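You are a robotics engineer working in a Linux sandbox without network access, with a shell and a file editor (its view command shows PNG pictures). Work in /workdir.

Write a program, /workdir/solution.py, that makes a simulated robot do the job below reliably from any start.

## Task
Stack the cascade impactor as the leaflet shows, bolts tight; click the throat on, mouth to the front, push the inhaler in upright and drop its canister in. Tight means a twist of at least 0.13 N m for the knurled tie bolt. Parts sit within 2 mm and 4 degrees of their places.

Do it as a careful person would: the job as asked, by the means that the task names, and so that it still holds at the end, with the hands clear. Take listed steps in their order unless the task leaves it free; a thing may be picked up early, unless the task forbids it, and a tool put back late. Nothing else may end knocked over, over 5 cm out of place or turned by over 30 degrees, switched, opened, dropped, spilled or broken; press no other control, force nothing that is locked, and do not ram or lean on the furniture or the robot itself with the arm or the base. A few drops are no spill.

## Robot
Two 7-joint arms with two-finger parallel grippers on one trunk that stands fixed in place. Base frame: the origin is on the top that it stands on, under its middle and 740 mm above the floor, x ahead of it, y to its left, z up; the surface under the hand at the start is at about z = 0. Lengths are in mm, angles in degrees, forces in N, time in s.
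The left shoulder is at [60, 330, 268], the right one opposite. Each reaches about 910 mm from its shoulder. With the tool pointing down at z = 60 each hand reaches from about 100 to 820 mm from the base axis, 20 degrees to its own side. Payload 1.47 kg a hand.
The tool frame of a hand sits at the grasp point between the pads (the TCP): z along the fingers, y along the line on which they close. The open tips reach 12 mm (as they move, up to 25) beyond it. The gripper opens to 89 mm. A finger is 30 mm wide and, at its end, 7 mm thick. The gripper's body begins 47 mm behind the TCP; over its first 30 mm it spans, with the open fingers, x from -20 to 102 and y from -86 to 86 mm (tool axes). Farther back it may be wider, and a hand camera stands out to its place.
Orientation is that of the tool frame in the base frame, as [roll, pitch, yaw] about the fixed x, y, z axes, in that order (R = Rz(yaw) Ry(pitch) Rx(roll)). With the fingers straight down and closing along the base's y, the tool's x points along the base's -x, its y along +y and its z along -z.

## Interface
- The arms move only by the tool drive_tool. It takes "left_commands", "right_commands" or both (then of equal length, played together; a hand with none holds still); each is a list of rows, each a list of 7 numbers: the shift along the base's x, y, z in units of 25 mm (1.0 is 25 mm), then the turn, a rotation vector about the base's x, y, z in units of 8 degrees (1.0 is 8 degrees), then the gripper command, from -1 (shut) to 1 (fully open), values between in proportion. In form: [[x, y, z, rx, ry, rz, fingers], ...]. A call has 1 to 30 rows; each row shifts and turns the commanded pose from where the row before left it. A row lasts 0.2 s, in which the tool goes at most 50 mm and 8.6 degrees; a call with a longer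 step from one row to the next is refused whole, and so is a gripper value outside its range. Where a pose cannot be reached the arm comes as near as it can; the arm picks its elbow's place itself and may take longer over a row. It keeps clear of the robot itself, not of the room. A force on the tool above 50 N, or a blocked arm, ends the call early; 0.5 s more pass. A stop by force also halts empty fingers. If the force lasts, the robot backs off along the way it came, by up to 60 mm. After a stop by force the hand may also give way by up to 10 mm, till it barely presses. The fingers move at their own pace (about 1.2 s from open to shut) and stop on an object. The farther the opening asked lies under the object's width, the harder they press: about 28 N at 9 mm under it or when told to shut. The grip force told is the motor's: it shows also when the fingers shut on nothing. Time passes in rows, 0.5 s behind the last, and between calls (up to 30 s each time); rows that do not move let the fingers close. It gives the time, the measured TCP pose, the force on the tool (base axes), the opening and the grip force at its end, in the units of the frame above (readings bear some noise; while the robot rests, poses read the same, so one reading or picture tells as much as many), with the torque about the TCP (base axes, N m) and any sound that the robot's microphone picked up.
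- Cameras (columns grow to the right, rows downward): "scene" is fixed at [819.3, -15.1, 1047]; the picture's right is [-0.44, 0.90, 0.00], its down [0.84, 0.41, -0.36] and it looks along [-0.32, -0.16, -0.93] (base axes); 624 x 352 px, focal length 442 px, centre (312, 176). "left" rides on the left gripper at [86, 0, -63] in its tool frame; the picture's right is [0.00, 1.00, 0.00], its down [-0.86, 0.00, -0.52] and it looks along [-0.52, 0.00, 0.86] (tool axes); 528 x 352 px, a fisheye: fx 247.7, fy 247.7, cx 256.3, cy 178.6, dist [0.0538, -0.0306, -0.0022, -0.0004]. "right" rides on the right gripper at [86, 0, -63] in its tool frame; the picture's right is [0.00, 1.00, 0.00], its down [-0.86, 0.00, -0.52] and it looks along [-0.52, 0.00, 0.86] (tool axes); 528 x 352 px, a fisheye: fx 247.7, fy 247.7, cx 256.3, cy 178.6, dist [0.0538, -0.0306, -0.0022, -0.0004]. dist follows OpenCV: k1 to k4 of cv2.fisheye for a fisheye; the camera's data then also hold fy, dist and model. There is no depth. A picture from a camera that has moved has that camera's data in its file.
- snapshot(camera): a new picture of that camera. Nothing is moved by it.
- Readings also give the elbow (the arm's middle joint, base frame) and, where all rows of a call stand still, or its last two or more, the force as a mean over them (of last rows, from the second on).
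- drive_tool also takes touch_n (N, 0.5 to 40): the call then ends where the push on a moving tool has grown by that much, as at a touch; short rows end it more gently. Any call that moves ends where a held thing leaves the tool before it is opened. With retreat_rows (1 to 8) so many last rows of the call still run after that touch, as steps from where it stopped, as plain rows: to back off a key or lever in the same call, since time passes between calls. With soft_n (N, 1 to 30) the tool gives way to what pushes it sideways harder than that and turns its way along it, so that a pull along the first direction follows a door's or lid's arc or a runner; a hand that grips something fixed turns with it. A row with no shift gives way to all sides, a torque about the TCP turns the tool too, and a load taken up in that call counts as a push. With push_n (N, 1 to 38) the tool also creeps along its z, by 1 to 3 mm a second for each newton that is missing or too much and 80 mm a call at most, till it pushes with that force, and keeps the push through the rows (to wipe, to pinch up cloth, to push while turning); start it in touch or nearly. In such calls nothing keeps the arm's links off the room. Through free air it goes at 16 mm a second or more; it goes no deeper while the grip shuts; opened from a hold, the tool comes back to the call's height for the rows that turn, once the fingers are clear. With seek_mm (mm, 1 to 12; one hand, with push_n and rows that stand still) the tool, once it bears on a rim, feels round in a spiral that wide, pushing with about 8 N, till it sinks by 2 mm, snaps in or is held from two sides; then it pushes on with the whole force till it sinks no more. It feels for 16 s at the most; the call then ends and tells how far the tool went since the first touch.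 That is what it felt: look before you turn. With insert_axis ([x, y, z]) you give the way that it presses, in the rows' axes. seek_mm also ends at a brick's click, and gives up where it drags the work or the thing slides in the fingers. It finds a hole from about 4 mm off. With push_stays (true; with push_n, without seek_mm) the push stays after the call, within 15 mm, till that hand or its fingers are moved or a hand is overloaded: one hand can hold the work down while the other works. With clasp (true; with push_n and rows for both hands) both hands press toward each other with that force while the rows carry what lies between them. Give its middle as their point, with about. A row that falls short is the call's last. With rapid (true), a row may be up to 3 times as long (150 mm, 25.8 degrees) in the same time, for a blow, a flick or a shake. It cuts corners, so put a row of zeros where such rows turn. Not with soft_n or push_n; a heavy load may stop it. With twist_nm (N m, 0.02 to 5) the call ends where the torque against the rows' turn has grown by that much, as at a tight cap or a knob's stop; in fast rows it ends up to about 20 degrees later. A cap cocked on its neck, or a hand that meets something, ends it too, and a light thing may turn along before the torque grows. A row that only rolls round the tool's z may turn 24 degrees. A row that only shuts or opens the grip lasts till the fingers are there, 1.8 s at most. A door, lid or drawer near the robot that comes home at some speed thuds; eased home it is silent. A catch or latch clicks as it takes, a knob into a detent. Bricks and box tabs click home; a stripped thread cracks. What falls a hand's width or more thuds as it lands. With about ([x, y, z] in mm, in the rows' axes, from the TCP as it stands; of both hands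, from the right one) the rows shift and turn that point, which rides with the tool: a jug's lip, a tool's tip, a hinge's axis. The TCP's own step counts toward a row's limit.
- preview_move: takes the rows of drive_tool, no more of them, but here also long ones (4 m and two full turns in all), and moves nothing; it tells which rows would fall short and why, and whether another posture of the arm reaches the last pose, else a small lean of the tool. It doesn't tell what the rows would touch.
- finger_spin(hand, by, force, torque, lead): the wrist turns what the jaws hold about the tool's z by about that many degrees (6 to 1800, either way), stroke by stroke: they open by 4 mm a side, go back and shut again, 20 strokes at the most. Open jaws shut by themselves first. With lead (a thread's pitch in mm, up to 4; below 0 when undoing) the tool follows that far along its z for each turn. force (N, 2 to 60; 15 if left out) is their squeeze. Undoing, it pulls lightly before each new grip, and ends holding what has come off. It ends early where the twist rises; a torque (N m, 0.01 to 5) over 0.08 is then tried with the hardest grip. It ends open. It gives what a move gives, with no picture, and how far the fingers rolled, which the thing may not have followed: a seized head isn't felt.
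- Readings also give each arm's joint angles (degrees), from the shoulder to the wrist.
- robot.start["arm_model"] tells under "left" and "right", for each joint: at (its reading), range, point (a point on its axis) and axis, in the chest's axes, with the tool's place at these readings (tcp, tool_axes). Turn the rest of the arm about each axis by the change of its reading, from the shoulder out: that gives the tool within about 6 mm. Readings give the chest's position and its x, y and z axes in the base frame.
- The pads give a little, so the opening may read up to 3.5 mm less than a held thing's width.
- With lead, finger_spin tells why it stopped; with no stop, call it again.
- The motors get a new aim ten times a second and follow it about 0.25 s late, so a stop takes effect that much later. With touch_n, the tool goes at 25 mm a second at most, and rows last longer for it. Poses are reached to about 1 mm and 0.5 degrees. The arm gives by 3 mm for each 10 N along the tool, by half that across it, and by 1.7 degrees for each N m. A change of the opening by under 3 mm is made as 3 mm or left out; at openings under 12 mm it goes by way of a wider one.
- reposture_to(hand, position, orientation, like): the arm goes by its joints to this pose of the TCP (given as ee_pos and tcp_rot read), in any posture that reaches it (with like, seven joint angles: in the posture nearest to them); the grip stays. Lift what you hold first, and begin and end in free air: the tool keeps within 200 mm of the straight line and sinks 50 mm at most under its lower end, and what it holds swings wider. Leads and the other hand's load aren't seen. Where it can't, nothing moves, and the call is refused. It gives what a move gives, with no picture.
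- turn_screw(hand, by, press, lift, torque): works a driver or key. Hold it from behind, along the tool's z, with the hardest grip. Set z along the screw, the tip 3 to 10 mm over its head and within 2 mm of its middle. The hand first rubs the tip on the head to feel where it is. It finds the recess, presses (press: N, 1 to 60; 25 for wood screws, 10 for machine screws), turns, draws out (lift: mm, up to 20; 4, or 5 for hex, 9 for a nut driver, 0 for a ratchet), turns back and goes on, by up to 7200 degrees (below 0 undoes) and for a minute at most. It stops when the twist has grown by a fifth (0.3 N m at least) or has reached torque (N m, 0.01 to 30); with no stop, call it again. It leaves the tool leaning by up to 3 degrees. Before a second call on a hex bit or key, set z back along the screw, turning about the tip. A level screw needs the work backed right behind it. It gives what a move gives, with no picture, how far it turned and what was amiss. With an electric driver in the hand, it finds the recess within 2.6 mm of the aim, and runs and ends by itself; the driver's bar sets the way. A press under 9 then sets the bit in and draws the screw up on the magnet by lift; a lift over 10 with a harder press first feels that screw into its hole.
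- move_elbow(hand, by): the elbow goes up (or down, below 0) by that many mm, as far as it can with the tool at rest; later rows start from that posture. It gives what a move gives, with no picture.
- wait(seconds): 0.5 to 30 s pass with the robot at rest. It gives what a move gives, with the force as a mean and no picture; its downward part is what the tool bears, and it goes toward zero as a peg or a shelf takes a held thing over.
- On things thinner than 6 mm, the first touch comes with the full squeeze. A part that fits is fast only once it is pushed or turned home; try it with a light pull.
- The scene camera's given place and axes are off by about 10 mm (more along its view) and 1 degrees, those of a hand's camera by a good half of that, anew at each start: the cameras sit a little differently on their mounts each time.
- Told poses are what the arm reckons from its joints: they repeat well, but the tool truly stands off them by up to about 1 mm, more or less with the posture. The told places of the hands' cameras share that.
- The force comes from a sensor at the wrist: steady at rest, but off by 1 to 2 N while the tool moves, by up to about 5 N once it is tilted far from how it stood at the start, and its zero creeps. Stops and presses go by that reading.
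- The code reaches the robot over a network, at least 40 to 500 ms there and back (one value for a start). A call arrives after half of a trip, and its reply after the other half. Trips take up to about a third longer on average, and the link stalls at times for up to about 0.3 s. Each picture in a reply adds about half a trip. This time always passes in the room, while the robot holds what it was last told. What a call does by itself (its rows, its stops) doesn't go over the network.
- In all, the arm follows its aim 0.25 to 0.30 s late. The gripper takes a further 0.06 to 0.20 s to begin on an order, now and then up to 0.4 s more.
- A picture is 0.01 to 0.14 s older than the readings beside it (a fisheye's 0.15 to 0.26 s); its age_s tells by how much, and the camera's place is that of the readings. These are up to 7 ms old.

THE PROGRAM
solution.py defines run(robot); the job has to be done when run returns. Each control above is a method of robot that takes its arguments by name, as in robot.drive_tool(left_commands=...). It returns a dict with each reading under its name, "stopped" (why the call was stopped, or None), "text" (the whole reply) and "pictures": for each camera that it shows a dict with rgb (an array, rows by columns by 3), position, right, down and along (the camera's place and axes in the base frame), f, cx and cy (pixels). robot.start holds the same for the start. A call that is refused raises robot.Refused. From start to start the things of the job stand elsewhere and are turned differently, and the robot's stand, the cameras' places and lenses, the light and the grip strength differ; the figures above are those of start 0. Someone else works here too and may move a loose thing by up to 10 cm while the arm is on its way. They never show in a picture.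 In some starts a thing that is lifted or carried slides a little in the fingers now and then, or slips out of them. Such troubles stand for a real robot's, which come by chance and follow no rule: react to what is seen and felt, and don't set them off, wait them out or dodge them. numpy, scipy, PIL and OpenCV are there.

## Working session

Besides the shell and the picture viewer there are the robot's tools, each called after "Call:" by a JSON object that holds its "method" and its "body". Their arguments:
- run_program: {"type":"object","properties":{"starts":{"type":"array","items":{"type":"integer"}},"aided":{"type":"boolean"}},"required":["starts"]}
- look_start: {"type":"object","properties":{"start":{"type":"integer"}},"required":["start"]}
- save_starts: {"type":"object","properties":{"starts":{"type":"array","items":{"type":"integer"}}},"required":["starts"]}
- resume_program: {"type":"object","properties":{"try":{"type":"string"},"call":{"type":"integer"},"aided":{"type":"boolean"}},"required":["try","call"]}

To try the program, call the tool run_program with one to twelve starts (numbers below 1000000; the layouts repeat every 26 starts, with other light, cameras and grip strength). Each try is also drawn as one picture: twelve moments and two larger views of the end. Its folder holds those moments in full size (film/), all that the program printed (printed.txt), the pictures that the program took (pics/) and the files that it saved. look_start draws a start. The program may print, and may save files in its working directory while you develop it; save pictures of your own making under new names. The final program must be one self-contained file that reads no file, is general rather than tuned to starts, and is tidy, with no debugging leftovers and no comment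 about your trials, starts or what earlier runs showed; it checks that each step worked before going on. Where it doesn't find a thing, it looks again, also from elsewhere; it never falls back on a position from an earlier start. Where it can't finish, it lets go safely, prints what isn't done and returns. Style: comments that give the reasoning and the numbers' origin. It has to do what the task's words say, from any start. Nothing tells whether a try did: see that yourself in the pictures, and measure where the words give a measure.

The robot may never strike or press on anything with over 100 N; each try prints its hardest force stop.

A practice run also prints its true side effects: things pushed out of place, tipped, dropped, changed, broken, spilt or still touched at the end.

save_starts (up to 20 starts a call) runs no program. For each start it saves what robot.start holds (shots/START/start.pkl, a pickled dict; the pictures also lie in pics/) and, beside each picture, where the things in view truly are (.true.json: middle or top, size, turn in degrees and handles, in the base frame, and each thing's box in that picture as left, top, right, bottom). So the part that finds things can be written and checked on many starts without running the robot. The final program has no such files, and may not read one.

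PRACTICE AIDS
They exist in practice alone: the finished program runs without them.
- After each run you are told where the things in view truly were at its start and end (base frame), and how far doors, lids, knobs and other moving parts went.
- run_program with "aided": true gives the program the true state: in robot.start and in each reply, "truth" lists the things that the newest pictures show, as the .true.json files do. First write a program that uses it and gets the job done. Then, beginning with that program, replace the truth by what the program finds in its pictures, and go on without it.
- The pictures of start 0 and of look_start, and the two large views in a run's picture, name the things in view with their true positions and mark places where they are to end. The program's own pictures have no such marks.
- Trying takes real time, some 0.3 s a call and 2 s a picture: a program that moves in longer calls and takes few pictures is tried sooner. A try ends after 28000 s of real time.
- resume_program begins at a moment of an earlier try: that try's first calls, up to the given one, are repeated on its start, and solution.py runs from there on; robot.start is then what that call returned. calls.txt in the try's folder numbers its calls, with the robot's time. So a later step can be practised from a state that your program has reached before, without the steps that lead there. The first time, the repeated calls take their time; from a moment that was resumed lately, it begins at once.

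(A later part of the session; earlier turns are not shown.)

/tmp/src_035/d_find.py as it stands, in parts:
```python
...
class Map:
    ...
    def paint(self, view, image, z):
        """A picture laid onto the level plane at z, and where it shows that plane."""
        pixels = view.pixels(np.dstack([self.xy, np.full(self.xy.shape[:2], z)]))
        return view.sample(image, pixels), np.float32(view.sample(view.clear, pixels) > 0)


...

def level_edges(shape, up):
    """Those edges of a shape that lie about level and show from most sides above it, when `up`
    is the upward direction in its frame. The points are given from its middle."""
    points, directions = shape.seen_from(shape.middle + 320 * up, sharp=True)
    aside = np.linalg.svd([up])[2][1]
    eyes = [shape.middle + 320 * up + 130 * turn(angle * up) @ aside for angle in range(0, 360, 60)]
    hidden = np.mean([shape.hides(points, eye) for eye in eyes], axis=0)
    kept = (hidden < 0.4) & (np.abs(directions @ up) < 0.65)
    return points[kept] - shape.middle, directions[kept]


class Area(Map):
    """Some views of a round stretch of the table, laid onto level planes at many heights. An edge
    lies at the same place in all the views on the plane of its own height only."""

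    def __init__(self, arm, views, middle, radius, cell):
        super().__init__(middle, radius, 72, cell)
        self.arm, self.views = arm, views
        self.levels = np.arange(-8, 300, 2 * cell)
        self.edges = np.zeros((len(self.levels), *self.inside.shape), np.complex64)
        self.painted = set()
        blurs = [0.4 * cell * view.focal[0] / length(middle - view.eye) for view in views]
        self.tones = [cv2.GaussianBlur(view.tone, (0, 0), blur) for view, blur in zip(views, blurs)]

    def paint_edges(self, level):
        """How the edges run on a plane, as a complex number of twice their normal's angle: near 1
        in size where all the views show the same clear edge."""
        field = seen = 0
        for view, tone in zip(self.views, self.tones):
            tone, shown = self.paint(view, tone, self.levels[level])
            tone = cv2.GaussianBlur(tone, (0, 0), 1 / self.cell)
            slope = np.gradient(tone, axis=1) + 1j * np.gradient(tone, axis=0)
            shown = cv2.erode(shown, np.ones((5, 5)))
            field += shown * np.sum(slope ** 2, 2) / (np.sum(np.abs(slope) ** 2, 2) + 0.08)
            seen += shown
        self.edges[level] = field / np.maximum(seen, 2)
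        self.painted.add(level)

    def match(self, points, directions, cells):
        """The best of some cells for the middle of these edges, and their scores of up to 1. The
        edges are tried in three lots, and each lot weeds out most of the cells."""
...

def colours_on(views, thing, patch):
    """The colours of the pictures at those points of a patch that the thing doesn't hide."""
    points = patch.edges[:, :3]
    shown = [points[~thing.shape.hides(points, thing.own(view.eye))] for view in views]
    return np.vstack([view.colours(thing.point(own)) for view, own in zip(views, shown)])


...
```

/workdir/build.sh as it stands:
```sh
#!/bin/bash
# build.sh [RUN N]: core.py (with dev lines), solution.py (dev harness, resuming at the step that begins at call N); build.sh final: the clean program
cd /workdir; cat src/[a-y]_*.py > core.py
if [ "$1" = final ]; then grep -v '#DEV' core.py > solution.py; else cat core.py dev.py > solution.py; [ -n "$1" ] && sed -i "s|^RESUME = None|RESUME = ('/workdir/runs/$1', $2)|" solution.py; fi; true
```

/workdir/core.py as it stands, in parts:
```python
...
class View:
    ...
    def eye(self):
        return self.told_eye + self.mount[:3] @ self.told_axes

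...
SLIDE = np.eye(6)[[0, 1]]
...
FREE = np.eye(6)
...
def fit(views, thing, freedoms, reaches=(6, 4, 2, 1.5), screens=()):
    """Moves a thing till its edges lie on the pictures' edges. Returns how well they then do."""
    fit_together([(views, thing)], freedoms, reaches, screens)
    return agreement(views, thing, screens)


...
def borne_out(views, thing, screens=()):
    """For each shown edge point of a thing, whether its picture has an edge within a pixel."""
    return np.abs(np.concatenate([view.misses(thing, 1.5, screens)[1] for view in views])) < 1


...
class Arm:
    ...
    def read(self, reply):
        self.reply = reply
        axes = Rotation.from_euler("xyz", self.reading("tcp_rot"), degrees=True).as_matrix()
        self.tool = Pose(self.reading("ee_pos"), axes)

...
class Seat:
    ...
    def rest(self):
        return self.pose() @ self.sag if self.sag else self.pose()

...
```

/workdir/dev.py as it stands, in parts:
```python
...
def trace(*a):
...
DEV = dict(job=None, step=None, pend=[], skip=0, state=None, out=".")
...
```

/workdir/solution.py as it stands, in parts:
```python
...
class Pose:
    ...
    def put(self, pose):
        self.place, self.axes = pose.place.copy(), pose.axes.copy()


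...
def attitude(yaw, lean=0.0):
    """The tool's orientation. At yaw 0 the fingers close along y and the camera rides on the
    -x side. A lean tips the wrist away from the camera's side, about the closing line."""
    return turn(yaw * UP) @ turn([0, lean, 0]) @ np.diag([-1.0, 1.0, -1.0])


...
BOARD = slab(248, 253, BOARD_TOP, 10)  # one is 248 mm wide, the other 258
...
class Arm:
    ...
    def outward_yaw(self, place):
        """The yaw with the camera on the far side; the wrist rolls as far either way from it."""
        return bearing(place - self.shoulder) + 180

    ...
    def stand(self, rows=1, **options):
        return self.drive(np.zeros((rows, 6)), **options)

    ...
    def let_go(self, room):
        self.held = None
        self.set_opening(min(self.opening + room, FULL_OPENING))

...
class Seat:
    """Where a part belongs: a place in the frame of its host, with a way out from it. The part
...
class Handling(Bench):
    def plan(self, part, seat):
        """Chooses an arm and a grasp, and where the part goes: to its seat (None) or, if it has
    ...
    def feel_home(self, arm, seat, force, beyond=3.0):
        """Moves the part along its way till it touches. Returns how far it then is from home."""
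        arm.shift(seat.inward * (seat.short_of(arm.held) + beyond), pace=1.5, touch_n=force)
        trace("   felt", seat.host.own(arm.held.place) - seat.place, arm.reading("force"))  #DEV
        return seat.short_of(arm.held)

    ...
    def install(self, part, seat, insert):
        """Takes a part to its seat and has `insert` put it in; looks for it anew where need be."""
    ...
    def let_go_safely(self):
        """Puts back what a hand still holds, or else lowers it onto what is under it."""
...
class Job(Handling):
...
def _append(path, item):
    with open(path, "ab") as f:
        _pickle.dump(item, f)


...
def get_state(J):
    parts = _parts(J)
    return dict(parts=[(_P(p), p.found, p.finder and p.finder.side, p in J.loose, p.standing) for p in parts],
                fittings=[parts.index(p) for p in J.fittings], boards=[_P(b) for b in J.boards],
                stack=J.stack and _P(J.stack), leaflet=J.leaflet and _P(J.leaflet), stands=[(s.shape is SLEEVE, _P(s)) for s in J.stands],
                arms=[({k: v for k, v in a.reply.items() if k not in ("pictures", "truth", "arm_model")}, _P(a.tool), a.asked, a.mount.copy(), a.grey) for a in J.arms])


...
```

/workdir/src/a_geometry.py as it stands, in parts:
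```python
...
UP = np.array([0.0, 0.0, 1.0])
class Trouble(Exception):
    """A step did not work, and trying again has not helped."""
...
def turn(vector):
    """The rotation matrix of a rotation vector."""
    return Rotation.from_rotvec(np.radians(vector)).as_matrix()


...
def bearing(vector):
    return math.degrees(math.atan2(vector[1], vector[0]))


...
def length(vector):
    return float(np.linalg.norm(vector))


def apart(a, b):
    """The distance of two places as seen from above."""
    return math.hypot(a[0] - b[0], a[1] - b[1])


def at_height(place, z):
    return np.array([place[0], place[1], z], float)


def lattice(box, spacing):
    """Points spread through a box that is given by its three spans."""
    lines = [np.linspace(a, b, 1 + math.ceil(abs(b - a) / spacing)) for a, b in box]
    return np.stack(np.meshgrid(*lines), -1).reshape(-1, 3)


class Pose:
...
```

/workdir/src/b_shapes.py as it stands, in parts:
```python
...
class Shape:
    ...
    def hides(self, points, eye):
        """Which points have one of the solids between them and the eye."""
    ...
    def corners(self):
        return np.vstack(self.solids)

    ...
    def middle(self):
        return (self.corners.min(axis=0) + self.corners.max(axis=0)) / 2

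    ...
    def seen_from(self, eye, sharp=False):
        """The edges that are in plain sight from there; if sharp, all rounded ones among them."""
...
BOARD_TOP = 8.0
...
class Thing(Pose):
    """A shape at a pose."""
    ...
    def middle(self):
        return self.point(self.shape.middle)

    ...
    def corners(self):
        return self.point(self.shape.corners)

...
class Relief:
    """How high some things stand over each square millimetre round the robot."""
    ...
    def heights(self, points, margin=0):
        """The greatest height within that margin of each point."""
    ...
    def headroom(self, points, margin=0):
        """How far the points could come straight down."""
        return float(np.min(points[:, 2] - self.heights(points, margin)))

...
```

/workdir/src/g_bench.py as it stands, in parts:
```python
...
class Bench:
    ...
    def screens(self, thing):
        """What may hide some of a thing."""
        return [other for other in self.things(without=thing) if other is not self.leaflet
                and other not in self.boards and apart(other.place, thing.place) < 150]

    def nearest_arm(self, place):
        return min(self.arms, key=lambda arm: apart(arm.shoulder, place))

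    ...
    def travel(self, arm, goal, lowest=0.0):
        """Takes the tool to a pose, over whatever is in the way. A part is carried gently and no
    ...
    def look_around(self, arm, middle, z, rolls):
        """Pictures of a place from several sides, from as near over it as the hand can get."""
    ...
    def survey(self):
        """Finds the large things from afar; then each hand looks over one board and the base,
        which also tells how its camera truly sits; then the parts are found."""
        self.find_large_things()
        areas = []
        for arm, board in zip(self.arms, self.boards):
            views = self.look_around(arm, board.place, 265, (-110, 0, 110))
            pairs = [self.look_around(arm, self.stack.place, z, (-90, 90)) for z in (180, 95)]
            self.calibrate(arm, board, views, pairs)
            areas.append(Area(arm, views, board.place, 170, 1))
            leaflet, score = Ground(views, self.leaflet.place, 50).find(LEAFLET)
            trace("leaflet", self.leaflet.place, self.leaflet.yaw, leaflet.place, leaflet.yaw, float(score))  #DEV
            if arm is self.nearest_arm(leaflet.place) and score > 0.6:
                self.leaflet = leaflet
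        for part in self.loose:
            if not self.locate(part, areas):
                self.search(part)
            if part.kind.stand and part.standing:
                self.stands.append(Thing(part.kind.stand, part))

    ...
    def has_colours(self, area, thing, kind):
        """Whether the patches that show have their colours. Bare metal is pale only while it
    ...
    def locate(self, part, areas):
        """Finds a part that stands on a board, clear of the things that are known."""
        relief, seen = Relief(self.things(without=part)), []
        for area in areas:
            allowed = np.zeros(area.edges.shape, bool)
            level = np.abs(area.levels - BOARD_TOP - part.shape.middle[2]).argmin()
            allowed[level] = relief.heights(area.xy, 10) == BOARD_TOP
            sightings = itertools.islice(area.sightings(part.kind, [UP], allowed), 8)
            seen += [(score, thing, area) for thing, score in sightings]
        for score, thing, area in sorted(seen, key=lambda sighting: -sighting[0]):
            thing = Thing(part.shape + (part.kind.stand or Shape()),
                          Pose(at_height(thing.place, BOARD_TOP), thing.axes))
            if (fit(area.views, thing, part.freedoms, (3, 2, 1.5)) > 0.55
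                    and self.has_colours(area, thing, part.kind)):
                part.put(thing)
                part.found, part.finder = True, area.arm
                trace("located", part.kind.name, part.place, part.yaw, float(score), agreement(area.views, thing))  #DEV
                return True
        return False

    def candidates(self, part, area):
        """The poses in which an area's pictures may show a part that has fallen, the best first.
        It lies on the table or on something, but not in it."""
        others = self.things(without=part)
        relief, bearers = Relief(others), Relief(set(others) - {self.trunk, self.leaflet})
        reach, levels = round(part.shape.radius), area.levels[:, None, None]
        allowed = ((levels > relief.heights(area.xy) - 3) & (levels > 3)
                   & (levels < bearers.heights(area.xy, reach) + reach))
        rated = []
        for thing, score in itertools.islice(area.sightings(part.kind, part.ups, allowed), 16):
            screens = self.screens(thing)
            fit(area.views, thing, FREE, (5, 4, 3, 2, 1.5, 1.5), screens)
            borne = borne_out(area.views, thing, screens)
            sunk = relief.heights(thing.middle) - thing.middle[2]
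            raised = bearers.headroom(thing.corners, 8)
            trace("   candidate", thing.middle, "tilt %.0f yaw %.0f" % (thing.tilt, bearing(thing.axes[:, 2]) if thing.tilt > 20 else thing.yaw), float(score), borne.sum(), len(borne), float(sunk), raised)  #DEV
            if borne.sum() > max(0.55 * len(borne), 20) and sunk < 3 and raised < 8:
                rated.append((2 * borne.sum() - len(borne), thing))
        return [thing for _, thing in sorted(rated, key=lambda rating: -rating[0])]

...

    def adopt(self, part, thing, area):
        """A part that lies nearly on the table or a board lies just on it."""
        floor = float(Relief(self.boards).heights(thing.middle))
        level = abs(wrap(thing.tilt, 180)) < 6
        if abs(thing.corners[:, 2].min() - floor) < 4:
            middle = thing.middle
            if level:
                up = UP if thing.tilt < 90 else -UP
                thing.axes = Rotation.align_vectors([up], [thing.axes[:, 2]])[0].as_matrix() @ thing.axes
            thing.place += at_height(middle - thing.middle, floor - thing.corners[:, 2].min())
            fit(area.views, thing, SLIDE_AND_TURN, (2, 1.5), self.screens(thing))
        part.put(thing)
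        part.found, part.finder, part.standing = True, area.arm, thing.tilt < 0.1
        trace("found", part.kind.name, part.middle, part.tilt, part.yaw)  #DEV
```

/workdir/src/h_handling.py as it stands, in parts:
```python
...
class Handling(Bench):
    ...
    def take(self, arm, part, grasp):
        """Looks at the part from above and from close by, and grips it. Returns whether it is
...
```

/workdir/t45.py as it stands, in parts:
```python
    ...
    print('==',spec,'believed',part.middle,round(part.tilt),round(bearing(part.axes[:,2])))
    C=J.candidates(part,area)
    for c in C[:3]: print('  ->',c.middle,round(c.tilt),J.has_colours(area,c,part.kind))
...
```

```bash
cd /workdir; python3 - <<'EOF'
def sub(path, old, new):
    s=open(path).read(); assert s.count(old)==1,(path,old,s.count(old)); open(path,'w').write(s.replace(old,new))
s=open('src/d_find.py').read()
a=s.index('def level_edges'); b=s.index('def colours_on')
s=s[:a]+'''def level_edges(shape, up):
    """Those edges of a shape that lie about level and show from most sides above it, when `up`
    is the upward direction in its frame."""
    points, directions = shape.seen_from(shape.middle + 320 * up, sharp=True)
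    aside = np.linalg.svd([up])[2][1]
    eyes = [shape.middle + 320 * up + 130 * turn(angle * up) @ aside for angle in range(0, 360, 60)]
    hidden = np.mean([shape.hides(points, eye) for eye in eyes], axis=0)
    kept = (hidden < 0.4) & (np.abs(directions @ up) < 0.65)
    return points[kept], directions[kept]


class Area(Map):
    """Some views of a round stretch of the table, laid onto level planes at many heights. An edge
    lies at the same place in all the views on the plane of its own height only."""

    def __init__(self, arm, views, middle, radius, cell):
        super().__init__(middle, radius, 72, cell)
        self.arm, self.views = arm, views
        self.levels = np.arange(-8, 300, 2 * cell)
        self.edges = np.zeros((len(self.levels), *self.inside.shape), np.complex64)
        self.painted = set()
        self.weights = 1  # what the edges at each place count for
        blurs = [0.4 * cell * view.focal[0] / length(middle - view.eye) for view in views]
        self.tones = [cv2.GaussianBlur(view.tone, (0, 0), blur) for view, blur in zip(views, blurs)]

    def paint_edges(self, level):
        """How the edges run on a plane, as a complex number of twice their normal's angle: near 1
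        in size where all the views show the same clear edge."""
        field = seen = 0
        for view, tone in zip(self.views, self.tones):
            tone, shown = self.paint(view, tone, self.levels[level])
            tone = cv2.GaussianBlur(tone, (0, 0), 1 / self.cell)
            slope = np.gradient(tone, axis=1) + 1j * np.gradient(tone, axis=0)
            shown = cv2.erode(shown, np.ones((5, 5)))
            field += shown * np.sum(slope ** 2, 2) / (np.sum(np.abs(slope) ** 2, 2) + 0.08)
            seen += shown
        self.edges[level] = self.weights * field / np.maximum(seen, 2)
        self.painted.add(level)

    def match(self, points, directions, cells):
        """The best of some cells for the origin of these edges, and their scores of up to 1. The
        edges are tried in three lots, and each lot weeds out most of the cells."""
        rises, rows, columns = np.int32(np.round(points[:, ::-1] / self.cell / [2, 1, 1])).T
        size = len(self.xy)
        levels = np.arange(cells.min() // size ** 2, cells.max() // size ** 2 + 1)
        levels = np.clip(np.add.outer(levels, np.unique(rises)), 0, len(self.levels) - 1)
        for level in set(levels.flat) - self.painted:
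            self.paint_edges(level)
        steps = (rises * size + rows) * size + columns
        along = np.exp(-2j * np.arctan2(directions[:, 1], directions[:, 0]))
        weights, scores = np.complex64(-along / len(points)), 0
        for lot, kept in enumerate((len(cells) // 8 + 300, len(cells) // 64 + 300, 300)):
            lookups = cells[:, None] + steps[lot::3]
            scores = scores + (self.edges.take(lookups, mode="clip") @ weights[lot::3]).real
            best = np.argpartition(-scores, min(kept, len(cells) - 1))[:kept]
            cells, scores = cells[best], scores[best]
        return cells, scores

    def sightings(self, kind, ups, allowed):
        """Poses of a part by its edges, the likeliest first. `ups` are the directions of its frame
        that may point up. `allowed` tells for each height and place whether it may have its foot
        there: the point under its middle, level with its lowest."""
        shape, cells, found = kind.shape, np.flatnonzero(allowed & self.inside), []
        for up in ups:
            foot = shape.middle + up * np.min((shape.corners - shape.middle) @ up)
            points, directions = level_edges(shape, up)
            sparse = slice(None, None, 1 + len(points) // (120 // self.cell))
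            points, directions = points[sparse] - foot, directions[sparse]
            tipped = Rotation.align_vectors([UP], [up])[0].as_matrix()
            period = kind.period if abs(up[2]) > 0.999 else 360
            # From one yaw to the next, its far ends move by three cells.
            step = math.degrees(3 * self.cell / np.hypot(*(points @ tipped.T).T[:2]).max())
            for yaw in np.arange(0, period or 1, step):
                axes = turn(yaw * UP) @ tipped
                best, scores = self.match(points @ axes.T, directions @ axes.T, cells)
                found += [(score, cell, axes, foot) for score, cell in zip(scores, best)
                          if score > 0.25]
        marks, taken = 30 * np.eye(3)[[0, 2] if kind.period else [2]], []
        for score, cell, axes, foot in sorted(found, key=lambda sighting: -sighting[0]):
            level, row, column = np.unravel_index(cell, self.edges.shape)
            place = at_height(self.xy[row, column], self.levels[level]) - axes @ foot
            thing = Thing(shape, Pose(place, axes))
            ends = thing.middle + np.vstack([marks, -marks]) @ axes.T
            if all(np.abs(ends - other).max() > 12 for other in taken):  # not the same again
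                taken.append(ends)
                yield thing, score


'''+s[b:]
open('src/d_find.py','w').write(s)
sub('src/g_bench.py','area.levels - BOARD_TOP - part.shape.middle[2]).argmin()','area.levels - BOARD_TOP - part.shape.corners[:, 2].min()).argmin()')
s=open('src/g_bench.py').read()
a=s.index('    def candidates'); b=s.index('    def adopt')
s=s[:a]+'''    def candidates(self, part, area, seat):
        """The poses in which an area's pictures may show a part, the best first. It lies on the
        table or on something, and in nothing but its seat. Edges by known things count for less."""
        others = self.things(without=part)
        relief, bearers = Relief(others), Relief(set(others) - {self.trunk, self.leaflet})
        area.weights = np.where(relief.heights(area.xy, 5) > BOARD_TOP, 0.6, 1)
        levels, highest = area.levels[:, None, None], bearers.heights(area.xy, round(part.shape.radius))
        allowed = (levels > -5) & (levels < highest + 5)
        things = []
        for thing, score in itertools.islice(area.sightings(part.kind, part.ups, allowed), 16):
            fit(area.views, thing, FREE, (5, 4, 3, 2, 1.5, 1.5), self.screens(thing))
            borne = borne_out(area.views, thing, self.screens(thing)); trace("   candidate", thing.middle, "tilt %.0f yaw %.0f" % (thing.tilt, bearing(thing.axes[:, 2]) if thing.tilt > 20 else thing.yaw), float(score), borne.sum(), len(borne), relief.headroom(thing.middle[None]), bearers.headroom(thing.corners, 8))  #DEV
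            if relief.headroom(thing.middle[None]) > -3 and bearers.headroom(thing.corners, 8) < 8:
                things.append(thing)
        if seat:
            things.append(Thing(part.shape, seat.rest()))
            fit(area.views, things[-1], SLIDE, (3, 2, 1.5), self.screens(things[-1]))
        borne = {thing: borne_out(area.views, thing, self.screens(thing)) for thing in things}
        return sorted((thing for thing in things if borne[thing].sum() > 0.55 * len(borne[thing]) + 5),
                      key=lambda thing: len(borne[thing]) - 2 * borne[thing].sum())

    def scan(self, place, z, radius, cell):
        arm = self.nearest_arm(place)
        return Area(arm, self.look_around(arm, place, z, (-110, 0, 110)), place, radius, cell)

    def search(self, part, seat=None):
        """Looks for a part that is not where it was: round there first, then all over the table.
        What may be the part is looked at again from close by."""
        part.found = False
        spots = lattice(((300, 540), (-420, 420), (0, 0)), 280)
        for spot in [at_height(part.place, 0), *sorted(spots, key=lambda s: apart(s, part.place))]:
            trace("search", part.kind.name, spot)  #DEV
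            tried = []
            for rough in self.candidates(part, self.scan(spot, 265, 200, 2), seat):
                if all(apart(rough.middle, place) > 20 for place in tried):
                    tried.append(rough.middle)
                    area = self.scan(rough.middle, rough.top + 75, 20, 1)
                    for thing in self.candidates(part, area, seat):
                        if self.has_colours(area, thing, part.kind):
                            self.adopt(part, thing, area)
                            return
        raise Trouble(f"the {part.kind.name} was not found")

'''+s[b:]
open('src/g_bench.py','w').write(s)
sub('src/h_handling.py','self.search(part)','self.search(part, seat)')
sub('t45.py','J.candidates(part,area)','J.candidates(part,area,None)')
EOF
./build.sh; (python3 t45.py 035_start107 'blue stage' 51,53,55 81,83,85 > /tmp/o1 2>&1 & python3 t45.py 035_start107 'cup' 158,160,162 164,166,168 186,188,190 192,195,197 >/tmp/o2 2>&1; wait); cat /tmp/o1 /tmp/o2 | awk '/==/{n=0} /candidate/{if(++n>6) next} {print}' | cut -c1-150; cat t29.py
```

```text
== 51,53,55 believed [420. -80.  27.] 90 -90
[0 0]    candidate [418.22 -79.31  22.93] tilt 90 yaw -91 0.82 354 518 22.93 -4.08
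[0 0]    candidate [418.02 -77.84  24.01] tilt 88 yaw 91 0.75 338 503 24.01 -3.27
[0 0]    candidate [419.06 -83.52  26.45] tilt 76 yaw -89 0.69 290 511 26.45 -2.32
[0 0]    candidate [418.36 -80.23  24.73] tilt 96 yaw 91 0.63 301 506 24.73 -2.85
[0 0]    candidate [ 445.05 -258.91   13.13] tilt 9 yaw -0 0.63 57 59 -16.17 -30.98
[0 0]    candidate [ 528.22 -198.07   26.26] tilt 105 yaw 84 0.62 116 407 26.26 -5.03
  -> [418.22 -79.31  22.93] 90 False
  -> [418.02 -77.84  24.01] 88 True
  -> [418.36 -80.23  24.73] 96 True
  time 20
== 81,83,85 believed [420.   -50.    10.65] 180 150
[0 0]    candidate [420.32 -48.87   8.35] tilt 179 yaw 75 0.74 463 541 8.35 -2.52
[0 0]    candidate [ 531.42 -203.26   27.09] tilt 63 yaw -93 0.74 191 364 27.09 -22.81
[0 0]    candidate [419.83 -49.     8.96] tilt 179 yaw 166 0.72 461 541 8.96 -2.15
[0 0]    candidate [419.83 -49.22   9.07] tilt 178 yaw -169 0.70 457 541 9.07 -2.23
[0 0]    candidate [420.43 -48.72   8.19] tilt 179 yaw 67 0.69 463 542 8.19 -2.95
[0 0]    candidate [420.15 -48.8   11.16] tilt 4 yaw -206 0.69 431 510 11.16 -1.34
  -> [420.32 -48.87   8.35] 179 False
  -> [420.43 -48.72   8.19] 179 False
  -> [419.83 -49.     8.96] 179 False
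  time 19
== 158,160,162 believed [360.  70.  18.] 90 150
[0 0]    candidate [395.76 184.75  14.  ] tilt 86 yaw -173 0.72 84 169 6.00 -64.60
[0 0]    candidate [388.14 142.77   9.57] tilt 94 yaw 6 0.70 88 180 9.57 -16.82
[0 0]    candidate [509.01 -47.92   8.75] tilt 123 yaw 165 0.70 71 111 8.75 -23.57
[0 0]    candidate [359.68  70.92  17.47] tilt 89 yaw 150 0.69 142 190 17.47 -0.59
[0 0]    candidate [497.32 -47.55  39.38] tilt 118 yaw 163 0.68 91 134 39.38 12.35
[0 0]    candidate [384.12 177.71  10.12] tilt 94 yaw 7 0.68 89 190 10.12 -16.23
  -> [359.68  70.92  17.47] 89 True
  -> [499.15 -60.9   16.31] 120 True
  -> [509.01 -47.92   8.75] 123 True
  time 14
== 164,166,168 believed [360.  70.  18.] 90 150
[0 0]    candidate [360.45  70.57  18.6 ] tilt 91 yaw 150 0.57 146 192 18.60 0.55
[0 0]    candidate [360.57  70.39  18.19] tilt 89 yaw -29 0.47 119 184 18.19 0.08
[0 0]    candidate [360.45  70.04  17.12] tilt 91 yaw 151 0.45 137 189 17.12 -0.97
[0 0]    candidate [362.96  74.2   17.19] tilt 92 yaw 150 0.42 72 177 17.19 -1.00
[0 0]    candidate [359.74  70.8   17.23] tilt 92 yaw -28 0.37 121 196 17.23 -1.00
[0 0]    candidate [366.55  66.53  20.32] tilt 119 yaw -28 0.35 47 181 20.32 1.67
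  -> [360.45  70.57  18.6 ] 91 True
  -> [360.45  70.04  17.12] 91 True
  -> [360.57  70.39  18.19] 89 True
  time 5
== 186,188,190 believed [360.  70.   6.] 180 -30
[0 0]    candidate [359.71  70.48   8.64] tilt 3 yaw 0 0.89 168 226 8.64 1.86
[0 0]    candidate [359.58  70.54   5.09] tilt 176 yaw -71 0.87 159 174 5.09 -2.04
[0 0]    candidate [360.08  70.83   9.77] tilt 4 yaw -254 0.76 175 227 9.77 2.46
[0 0]    candidate [359.55  69.86   7.27] tilt 8 yaw -77 0.75 176 227 7.27 -1.24
[0 0]    candidate [359.5   69.91   7.37] tilt 8 yaw -146 0.75 172 227 7.37 -1.01
[0 0]    candidate [359.81  71.05   4.13] tilt 171 yaw 42 0.74 147 173 4.13 -4.64
  -> [359.58  70.54   5.09] 176 True
  -> [359.44  70.35   5.56] 174 True
  -> [359.4   70.68   5.11] 174 True
  time 14
== 192,195,197 believed [360.  70.   6.] 180 -30
[0 0]    candidate [359.79  70.05   5.31] tilt 2 yaw 0 0.63 123 221 5.31 -1.16
[0 0]    candidate [359.76  70.27   5.61] tilt 177 yaw -40 0.62 120 171 5.61 -1.27
[0 0]    candidate [359.22  70.36   8.36] tilt 14 yaw -253 0.43 89 222 8.36 -1.74
[0 0]    candidate [358.3   68.88   9.18] tilt 153 yaw 18 0.43 67 170 9.18 -4.42
[0 0]    candidate [358.1   65.6    6.71] tilt 165 yaw -105 0.42 76 172 6.71 -3.80
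[0 0]    candidate [362.44  69.89  11.82] tilt 21 yaw -117 0.41 67 223 11.82 -0.19
  -> [359.76  70.27   5.61] 177 True
  time 4
# survey's locate on old runs
exec(open('dv.py').read())
def job_of(run):
    global REC
    REC=Recorder(None,load_log(f'runs/{run}/log.pkl'),None,0); DEV['out']=None
    J=Job(REC); DEV['job']=J; return J
if __name__=='__main__':
  for run in sys.argv[1:]:
    J=job_of(run); st=load_log(f'runs/{run}/states.pkl')[1][3]; set_state(J,st)
    old=[Pose(p.place,p.axes) for p in J.loose]
    V=[v for v in looks(run,range(1,40)).values() if v.step=='find the parts' and v.tool.place[2]>220]
    t=time.time(); areas=[]
    for arm,board in zip(J.arms,J.boards):
        areas.append(Area(arm,[v for v in V if v.side==arm.side],board.place,170,1))
    L,sc=Ground(areas[1].views,J.boards[1].place+[-170,0,0],130).find(LEAFLET); J.leaflet=L
    L2,sc2=Ground([View(REC.start['pictures']['scene'])],np.array([400,-50,0]),500).find(LEAFLET)
    print(run,'leaflet',L.place,L.yaw,sc,L2.place,L2.yaw,sc2)
    for p in J.loose: p.found=False
    J.stands=[]; out=[]; _t=trace
    trace=lambda *a: out.append('%.2f/%.2f'%a[-2:]) if a[0]=='located' else None
    for p in J.loose:
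        if not J.locate(p,areas): print('MISSING',p.kind.name)
        if p.kind.stand: J.stands.append(Thing(p.kind.stand,p))
    print(' '.join(out),round(time.time()-t,1))
    print(np.array([min(length(p.place-o.place) for o,q in zip(old,J.loose) if q.kind is p.kind) for p in J.loose]))
    trace=_t
    if run==sys.argv[1]:
        t=time.time(); J.plan(J.filter,Seat(J.stack,20*UP,40,8)); J.plan(J.stages[0],Seat(J.stack,20*UP,40,8)); print(time.time()-t)
```

```bash
cd /workdir; python3 - <<'EOF'
def sub(path, old, new):
    s=open(path).read(); assert s.count(old)==1,(path,old,s.count(old)); open(path,'w').write(s.replace(old,new))
sub('src/g_bench.py','''            if relief.headroom(thing.middle[None]) > -3 and bearers.headroom(thing.corners, 8) < 8:
''','''            if (relief.headroom(thing.middle[None]) > -3 and thing.corners[:, 2].min() > -7
                    and bearers.headroom(thing.corners, 8) < 8):
''')
EOF
cat > exp4.py <<'EOF'


_job_run = _run
def _truth(name, place):
    T = [t for t in REC.last.get("truth") or [] if name.split()[0] in t["name"]]
    t = min(T, key=lambda t: apart(t["centre"], place)) if T else None
    return t and (t["centre"], "yaw", t["yaw"], "tilt", t["tilt"], t["foot_top_z"])


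def _run(robot):
    key = round(robot.start["right_ee_pos"][0])
    J = Job(robot); DEV["job"] = J; DEV["step"] = "find the parts"
    todo = {449: [(J.cone, 150), (J.canister, 150), (J.filter, 60), (J.stages[2], 100)],
            425: [(J.throat, 150), (J.inhaler, 150), (J.bolts[0], 120), (J.cups[1], 100)],
            351: [(J.bolts[0], 150), (J.cone, 90), (J.inhaler, 80), (J.stages[3], 120)],
            311: [(J.canister, 60), (J.throat, 70), (J.filter, 70), (J.cups[2], 120)]}
    todo = todo.get(key) or todo.get(key - 1)
    if not todo:
        return _job_run(robot)
    J.survey()
    _append("states.pkl", (REC.n, 0, "start", get_state(J))); _append("states.pkl", (REC.n, 1, "after", get_state(J)))
    J.see_host = lambda view, seat: True
    adopt = J.adopt
    def adopt2(part, thing, area):
        adopt(part, thing, area); trace("TRUTH", _truth(part.kind.name, part.middle))
    J.adopt = adopt2
    for part, z in todo:
        DEV["step"] = "drop " + part.kind.name
        trace("DROP", part.kind.name)
        top = part.kind.stand.top if part.kind.stand else 0
        seat = Seat(Thing(BOARD, part), np.zeros(3), top + 15, top + 6)
        try:
            arm, grasp, aside = J.plan(part, seat)
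            if not J.take(arm, part, grasp):
                trace("NOT TAKEN"); continue
            place = at_height(0.45 * part.place + 0.55 * J.stack.place, z)
            tool = Pose(place, part.axes) @ grasp
            try:
                J.travel(arm, Pose(tool.place, attitude(arm.outward_yaw(place) + 40, 22)))
            except Lost:
                trace("lost by itself")
            arm.let_go(12); arm.stand(3); part.found = False
            J.install(part, seat, lambda arm, seat: J.feel_home(arm, seat, 4, beyond=6) < 5)
            J.loose.append(part); part.standing = True; part.put(seat.rest()); part.found = True
            trace("RECOVERED", _truth(part.kind.name, part.middle), part.middle)
        except (Trouble, Lost, robot.Refused) as e:
            trace("TROUBLE", _tb.format_exc(), _truth(part.kind.name, part.middle))
            J.let_go_safely()
        if REC.last["clock"] > 1000:
            break
EOF
./build.sh; cat exp4.py >> solution.py; python3 t29.py 035_start109 035_start111 031_start102 2>&1 | cut -c1-250; python3 -c "
import ast;ast.parse(open('solution.py').read())"
```

```text
035_start109 leaflet [ 335.47 -300.01    0.  ] -6.0 0.77762115 [ 332. -318.    0.] -6.0 0.85709375
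0.88/0.88 0.88/0.87 0.87/0.88 0.91/0.89 0.90/0.91 0.90/0.87 0.83/0.86 0.90/0.98 0.81/0.97 0.79/0.95 0.65/0.97 0.91/0.88 0.97/0.86 0.92/0.83 0.91/0.78 0.89/0.87 0.86/0.83 0.84/0.82 9.7
[0.04 0.07 0.06 0.05 0.13 0.11 0.   0.   0.   0.   0.02 0.01 0.03 0.08 0.03 0.09 0.01 0.1 ]
[0 0] plan filter left toll 1 take 3 goal 0 total 3 lean -6 -6 roll -15 -46 36 [ 547.18 -113.25   20.  ] tilt 0 0
[0 0] plan purple stage right toll 1 take 10 goal 0 total 10 lean -6 -6 roll 1 37 53.50 [ 547.18 -113.25   20.  ] tilt 0 0
0.39670300483703613
035_start111 leaflet [ 335.2  -380.42    0.  ] -2.999999999999986 0.7981452 [ 328. -374.    0.] -2.999999999999986 0.8388873
0.83/0.76 0.85/0.79 0.85/0.78 0.88/0.77 0.89/0.78 0.90/0.76 0.80/0.74 0.87/0.94 0.79/0.90 0.76/0.86 0.60/0.85 0.91/0.89 0.97/0.91 0.90/0.77 0.90/0.74 0.84/0.75 0.82/0.75 0.81/0.73 9.9
[0.02 0.03 0.11 0.08 0.86 0.02 0.   0.   0.   0.   0.   0.   0.07 0.15 0.12 0.18 0.13 0.26]
031_start102 leaflet [ 334.84 -276.06    0.  ] 6.000000000000014 0.82286453 [ 332. -282.    0.] 6.000000000000014 0.79891187
0.87/0.83 0.88/0.78 0.88/0.79 0.92/0.78 0.90/0.84 0.92/0.79 0.79/0.79 0.86/0.92 0.85/0.91 0.77/0.90 0.64/0.90 0.89/0.84 0.96/0.86 0.93/0.69 0.93/0.62 0.92/0.63 0.91/0.74 0.89/0.74 9.5
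[0.14 0.04 0.09 0.03 0.07 0.04 0.13 0.01 0.03 0.   0.   0.   0.04 0.43 0.36 0.28 0.04 0.13]
```

```bash
cd /workdir; sed -i 's/(3, 2, 1.5)) > 0.55/(3, 2, 1.5)) > 0.5/; s/> 0.55 \* len(borne\[thing\]) + 5/> 0.5 * len(borne[thing]) + 5/' src/g_bench.py; ./build.sh; cat exp4.py >> solution.py; grep -n "0\.5" src/g_bench.py
```

```text
147:        if score < 0.5:
181:            if (fit(area.views, thing, part.freedoms, (3, 2, 1.5)) > 0.5
208:        return sorted((thing for thing in things if borne[thing].sum() > 0.5 * len(borne[thing]) + 5),
```

Call:
{"method": "run_program", "body": {"starts": [107,108,109,111], "aided": true}}

```text
start 107: the program ran to its end; ended at 1130 s after 295 calls; force stops 0; side effects: none; picture: runs/036_start107/film.png
truly, at the start (base frame, mm): impactor base middle [535.0, -103.0, 26.0], turned 73.0 degrees; black filter cassette middle [610.0, 189.0, 14.0], turned 97.0 degrees; purple impactor stage middle [446.0, -426.0, 19.0], turned 90.0 degrees; collection cup middle [617.0, 122.0, 14.0], turned 97.0 degrees; blue impactor stage middle [533.0, -426.0, 19.0], turned 90.0 degrees; collection cup middle [625.0, 54.0, 14.0], turned 97.0 degrees; green impactor stage middle [446.0, -340.0, 19.0], turned 90.0 degrees; collection cup middle [620.0, -255.0, 14.0], turned 90.0 degrees; yellow impactor stage middle [533.0, -254.0, 19.0], turned 90.0 degrees; collection cup middle [620.0, -340.0, 14.0], turned 90.0 degrees; orange impactor stage middle [446.0, -254.0, 19.0], turned 90.0 degrees; collection cup middle [620.0, -425.0, 14.0], turned 90.0 degrees; red impactor stage middle [533.0, -340.0, 19.0], turned 90.0 degrees; inlet cone middle [449.0, 70.0, 26.0], turned 97.0 degrees; test inhaler middle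 [548.0, 58.0, 36.0], turned 97.0 degrees; test canister middle [540.0, 155.0, 36.0], turned 97.0 degrees
truly, at the end (base frame, mm): impactor base middle [535.0, -103.0, 26.0], turned 73.0 degrees; black filter cassette middle [610.0, 189.0, 14.0], turned 97.0 degrees; purple impactor stage middle [446.0, -426.0, 19.0], turned 90.0 degrees; collection cup middle [617.0, 122.0, 14.0], turned 97.0 degrees; blue impactor stage middle [533.0, -426.0, 19.0], turned 90.0 degrees; collection cup middle [627.0, 57.0, 14.0], turned 100.0 degrees; green impactor stage middle [446.0, -340.0, 19.0], turned 90.0 degrees; collection cup middle [620.0, -255.0, 14.0], turned 90.0 degrees; yellow impactor stage middle [533.0, -254.0, 19.0], turned 90.0 degrees; collection cup middle [620.0, -340.0, 14.0], turned 90.0 degrees; orange impactor stage middle [446.0, -254.0, 19.0], turned 90.0 degrees; collection cup middle [620.0, -425.0, 14.0], turned 90.0 degrees; red impactor stage middle [533.0, -340.0, 19.0], turned 90.0 degrees; inlet cone middle [532.0, -7.0, 22.0], turned -113.0 degrees; test inhaler middle [548.0, 58.0, 36.0], turned 97.0 degrees; test canister middle [540.0, 156.0, 36.0], turned -91.0 degrees
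calls 295 real 1728 cpu 846

start 108: the program crashed; ended at 148 s after 55 calls; force stops 0; side effects: none; picture: runs/036_start108/film.png
truly, at the start (base frame, mm): impactor base middle [517.0, -95.0, 26.0], turned 91.0 degrees; black filter cassette middle [596.0, 201.0, 14.0], turned 100.0 degrees; purple impactor stage middle [453.0, -434.0, 19.0], turned 93.0 degrees; collection cup middle [608.0, 134.0, 14.0], turned 100.0 degrees; blue impactor stage middle [540.0, -428.0, 19.0], turned 93.0 degrees; collection cup middle [620.0, 68.0, 14.0], turned 100.0 degrees; green impactor stage middle [448.0, -348.0, 19.0], turned 93.0 degrees; collection cup middle [617.0, -252.0, 14.0], turned 93.0 degrees; yellow impactor stage middle [530.0, -257.0, 19.0], turned 93.0 degrees; collection cup middle [622.0, -337.0, 14.0], turned 93.0 degrees; orange impactor stage middle [443.0, -262.0, 19.0], turned 93.0 degrees; collection cup middle [627.0, -422.0, 14.0], turned 93.0 degrees; red impactor stage middle [535.0, -343.0, 19.0], turned 93.0 degrees; inlet cone middle [444.0, 72.0, 26.0], turned 100.0 degrees; test inhaler middle [542.0, 67.0, 36.0], turned 100.0 degrees; test canister middle [529.0, 163.0, 36.0], turned 100.0 degrees
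truly, at the end (base frame, mm): impactor base middle [517.0, -95.0, 26.0], turned 91.0 degrees; black filter cassette middle [596.0, 201.0, 14.0], turned 100.0 degrees; purple impactor stage middle [453.0, -434.0, 19.0], turned 93.0 degrees; collection cup middle [608.0, 134.0, 14.0], turned 100.0 degrees; blue impactor stage middle [540.0, -428.0, 19.0], turned 93.0 degrees; collection cup middle [620.0, 68.0, 14.0], turned 100.0 degrees; green impactor stage middle [448.0, -348.0, 19.0], turned 93.0 degrees; collection cup middle [617.0, -252.0, 14.0], turned 93.0 degrees; yellow impactor stage middle [530.0, -257.0, 19.0], turned 93.0 degrees; collection cup middle [622.0, -337.0, 14.0], turned 93.0 degrees; orange impactor stage middle [443.0, -262.0, 19.0], turned 93.0 degrees; collection cup middle [627.0, -422.0, 14.0], turned 93.0 degrees; red impactor stage middle [535.0, -343.0, 19.0], turned 93.0 degrees; inlet cone middle [444.0, 72.0, 26.0], turned 96.0 degrees; test inhaler middle [542.0, 67.0, 36.0], turned 100.0 degrees; test canister middle [529.0, 163.0, 36.0], turned 100.0 degrees
calls 55 real 159 cpu 26
Traceback (most recent call last):
  File "solution.py", line 2079, in run
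    _run(REC)
    ~~~~^^^^^
  File "solution.py", line 2125, in _run
    J.install(part, seat, lambda arm, seat: J.feel_home(arm, seat, 4, beyond=6) < 5)
    ~~~~~~~~~^^^^^^^^^^^^^^^^^^^^^^^^^^^^^^^^^^^^^^^^^^^^^^^^^^^^^^^^^^^^^^^^^^^^^^^
  File "solution.py", line 1604, in install
    self.search(part, seat)
    ~~~~~~~~~~~^^^^^^^^^^^^
  File "solution.py", line 1291, in search
    for rough in self.candidates(part, self.scan(spot, 265, 200, 2), seat):
                 ~~~~~~~~~~~~~~~^^^^^^^^^^^^^^^^^^^^^^^^^^^^^^^^^^^^^^^^^^
  File "solution.py", line 1266, in candidates
    for thing, score in itertools.islice(area.sightings(part.kind, part.ups, allowed), 16):
                        ~~~~~~~~~~~~~~~~^^^^^^^^^^^^^^^^^^^^^^^^^^^^^^^^^^^^^^^^^^^^^^^^^^
  File "solution.py", line 707, in sightings
    step = math.degrees(3 * self.cell / np.hypot(*(points @ tipped.T).T[:2]).max())
                                        ~~~~~~~~~~~~~~~~~~~~~~~~~~~~~~~~~~~~~~~~^^
ValueError: zero-size array to reduction operation maximum which has no identity

start 109: the program ran to its end; ended at 1218 s after 327 calls; force stops 0; side effects: none; picture: runs/036_start109/film.png
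truly, at the start (base frame, mm): impactor base middle [536.0, -112.0, 26.0], turned 91.0 degrees; black filter cassette middle [619.0, 182.0, 14.0], turned 92.0 degrees; purple impactor stage middle [442.0, -439.0, 19.0], turned 92.0 degrees; collection cup middle [622.0, 114.0, 14.0], turned 92.0 degrees; blue impactor stage middle [529.0, -436.0, 19.0], turned 92.0 degrees; collection cup middle [624.0, 46.0, 14.0], turned 92.0 degrees; green impactor stage middle [439.0, -353.0, 19.0], turned 92.0 degrees; collection cup middle [610.0, -262.0, 14.0], turned 92.0 degrees; yellow impactor stage middle [523.0, -264.0, 19.0], turned 92.0 degrees; collection cup middle [613.0, -347.0, 14.0], turned 92.0 degrees; orange impactor stage middle [436.0, -267.0, 19.0], turned 92.0 degrees; collection cup middle [616.0, -432.0, 14.0], turned 92.0 degrees; red impactor stage middle [526.0, -350.0, 19.0], turned 92.0 degrees; inlet cone middle [450.0, 76.0, 26.0], turned 92.0 degrees; test inhaler middle [547.0, 56.0, 36.0], turned 92.0 degrees; test canister middle [547.0, 153.0, 36.0], turned 92.0 degrees
truly, at the end (base frame, mm): impactor base middle [536.0, -112.0, 26.0], turned 91.0 degrees; black filter cassette middle [619.0, 182.0, 14.0], turned 92.0 degrees; purple impactor stage middle [442.0, -439.0, 19.0], turned 92.0 degrees; collection cup middle [622.0, 114.0, 14.0], turned 92.0 degrees; blue impactor stage middle [529.0, -436.0, 19.0], turned 92.0 degrees; collection cup middle [624.0, 46.0, 14.0], turned 92.0 degrees; green impactor stage middle [439.0, -353.0, 19.0], turned 92.0 degrees; collection cup middle [610.0, -262.0, 14.0], turned 92.0 degrees; yellow impactor stage middle [523.0, -264.0, 19.0], turned 92.0 degrees; collection cup middle [613.0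, -347.0, 14.0], turned 92.0 degrees; orange impactor stage middle [436.0, -267.0, 19.0], turned 92.0 degrees; collection cup middle [616.0, -432.0, 14.0], turned 92.0 degrees; red impactor stage middle [526.0, -350.0, 19.0], turned 92.0 degrees; inlet cone middle [450.0, 74.0, 26.0], turned -88.0 degrees; test inhaler middle [621.0, 7.0, 23.0], turned -79.0 degrees; test canister middle [547.0, 153.0, 36.0], turned 92.0 degrees
calls 327 real 1443 cpu 536

start 111: the program crashed; ended at 305 s after 138 calls; force stops 0; side effects: none; picture: runs/036_start111/film.png
truly, at the start (base frame, mm): impactor base middle [493.0, -105.0, 26.0], turned 102.0 degrees; black filter cassette middle [628.0, 191.0, 14.0], turned 93.0 degrees; purple impactor stage middle [427.0, -427.0, 19.0], turned 85.0 degrees; collection cup middle [632.0, 123.0, 14.0], turned 93.0 degrees; blue impactor stage middle [513.0, -435.0, 19.0], turned 85.0 degrees; collection cup middle [635.0, 56.0, 14.0], turned 93.0 degrees; green impactor stage middle [434.0, -342.0, 19.0], turned 85.0 degrees; collection cup middle [615.0, -272.0, 14.0], turned 85.0 degrees; yellow impactor stage middle [528.0, -264.0, 19.0], turned 85.0 degrees; collection cup middle [607.0, -357.0, 14.0], turned 85.0 degrees; orange impactor stage middle [442.0, -256.0, 19.0], turned 85.0 degrees; collection cup middle [600.0, -442.0, 14.0], turned 85.0 degrees; red impactor stage middle [521.0, -349.0, 19.0], turned 85.0 degrees; inlet cone middle [461.0, 82.0, 26.0], turned 93.0 degrees; test inhaler middle [558.0, 65.0, 36.0], turned 93.0 degrees; test canister middle [557.0, 162.0, 36.0], turned 93.0 degrees
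truly, at the end (base frame, mm): impactor base middle [493.0, -105.0, 26.0], turned 102.0 degrees; black filter cassette middle [628.0, 191.0, 14.0], turned 93.0 degrees; purple impactor stage middle [427.0, -427.0, 19.0], turned 85.0 degrees; collection cup middle [632.0, 123.0, 14.0], turned 93.0 degrees; blue impactor stage middle [513.0, -435.0, 19.0], turned 85.0 degrees; collection cup middle [635.0, 56.0, 14.0], turned 93.0 degrees; green impactor stage middle [434.0, -342.0, 19.0], turned 85.0 degrees; collection cup middle [615.0, -272.0, 14.0], turned 85.0 degrees; yellow impactor stage middle [528.0, -264.0, 19.0], turned 85.0 degrees; collection cup middle [607.0, -357.0, 14.0], turned 85.0 degrees; orange impactor stage middle [442.0, -256.0, 19.0], turned 85.0 degrees; collection cup middle [600.0, -442.0, 14.0], turned 85.0 degrees; red impactor stage middle [521.0, -349.0, 19.0], turned 85.0 degrees; inlet cone middle [461.0, 83.0, 26.0], turned 93.0 degrees; test inhaler middle [558.0, 65.0, 36.0], turned 93.0 degrees; test canister middle [555.0, 160.0, 36.0], turned 176.0 degrees
calls 138 real 315 cpu 59
Traceback (most recent call last):
  File "solution.py", line 2079, in run
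    _run(REC)
    ~~~~^^^^^
  File "solution.py", line 2125, in _run
    J.install(part, seat, lambda arm, seat: J.feel_home(arm, seat, 4, beyond=6) < 5)
    ~~~~~~~~~^^^^^^^^^^^^^^^^^^^^^^^^^^^^^^^^^^^^^^^^^^^^^^^^^^^^^^^^^^^^^^^^^^^^^^^
  File "solution.py", line 1604, in install
    self.search(part, seat)
    ~~~~~~~~~~~^^^^^^^^^^^^
  File "solution.py", line 1291, in search
    for rough in self.candidates(part, self.scan(spot, 265, 200, 2), seat):
                 ~~~~~~~~~~~~~~~^^^^^^^^^^^^^^^^^^^^^^^^^^^^^^^^^^^^^^^^^^
  File "solution.py", line 1266, in candidates
    for thing, score in itertools.islice(area.sightings(part.kind, part.ups, allowed), 16):
                        ~~~~~~~~~~~~~~~~^^^^^^^^^^^^^^^^^^^^^^^^^^^^^^^^^^^^^^^^^^^^^^^^^^
  File "solution.py", line 707, in sightings
    step = math.degrees(3 * self.cell / np.hypot(*(points @ tipped.T).T[:2]).max())
                                        ~~~~~~~~~~~~~~~~~~~~~~~~~~~~~~~~~~~~~~~~^^
ValueError: zero-size array to reduction operation maximum which has no identity
```

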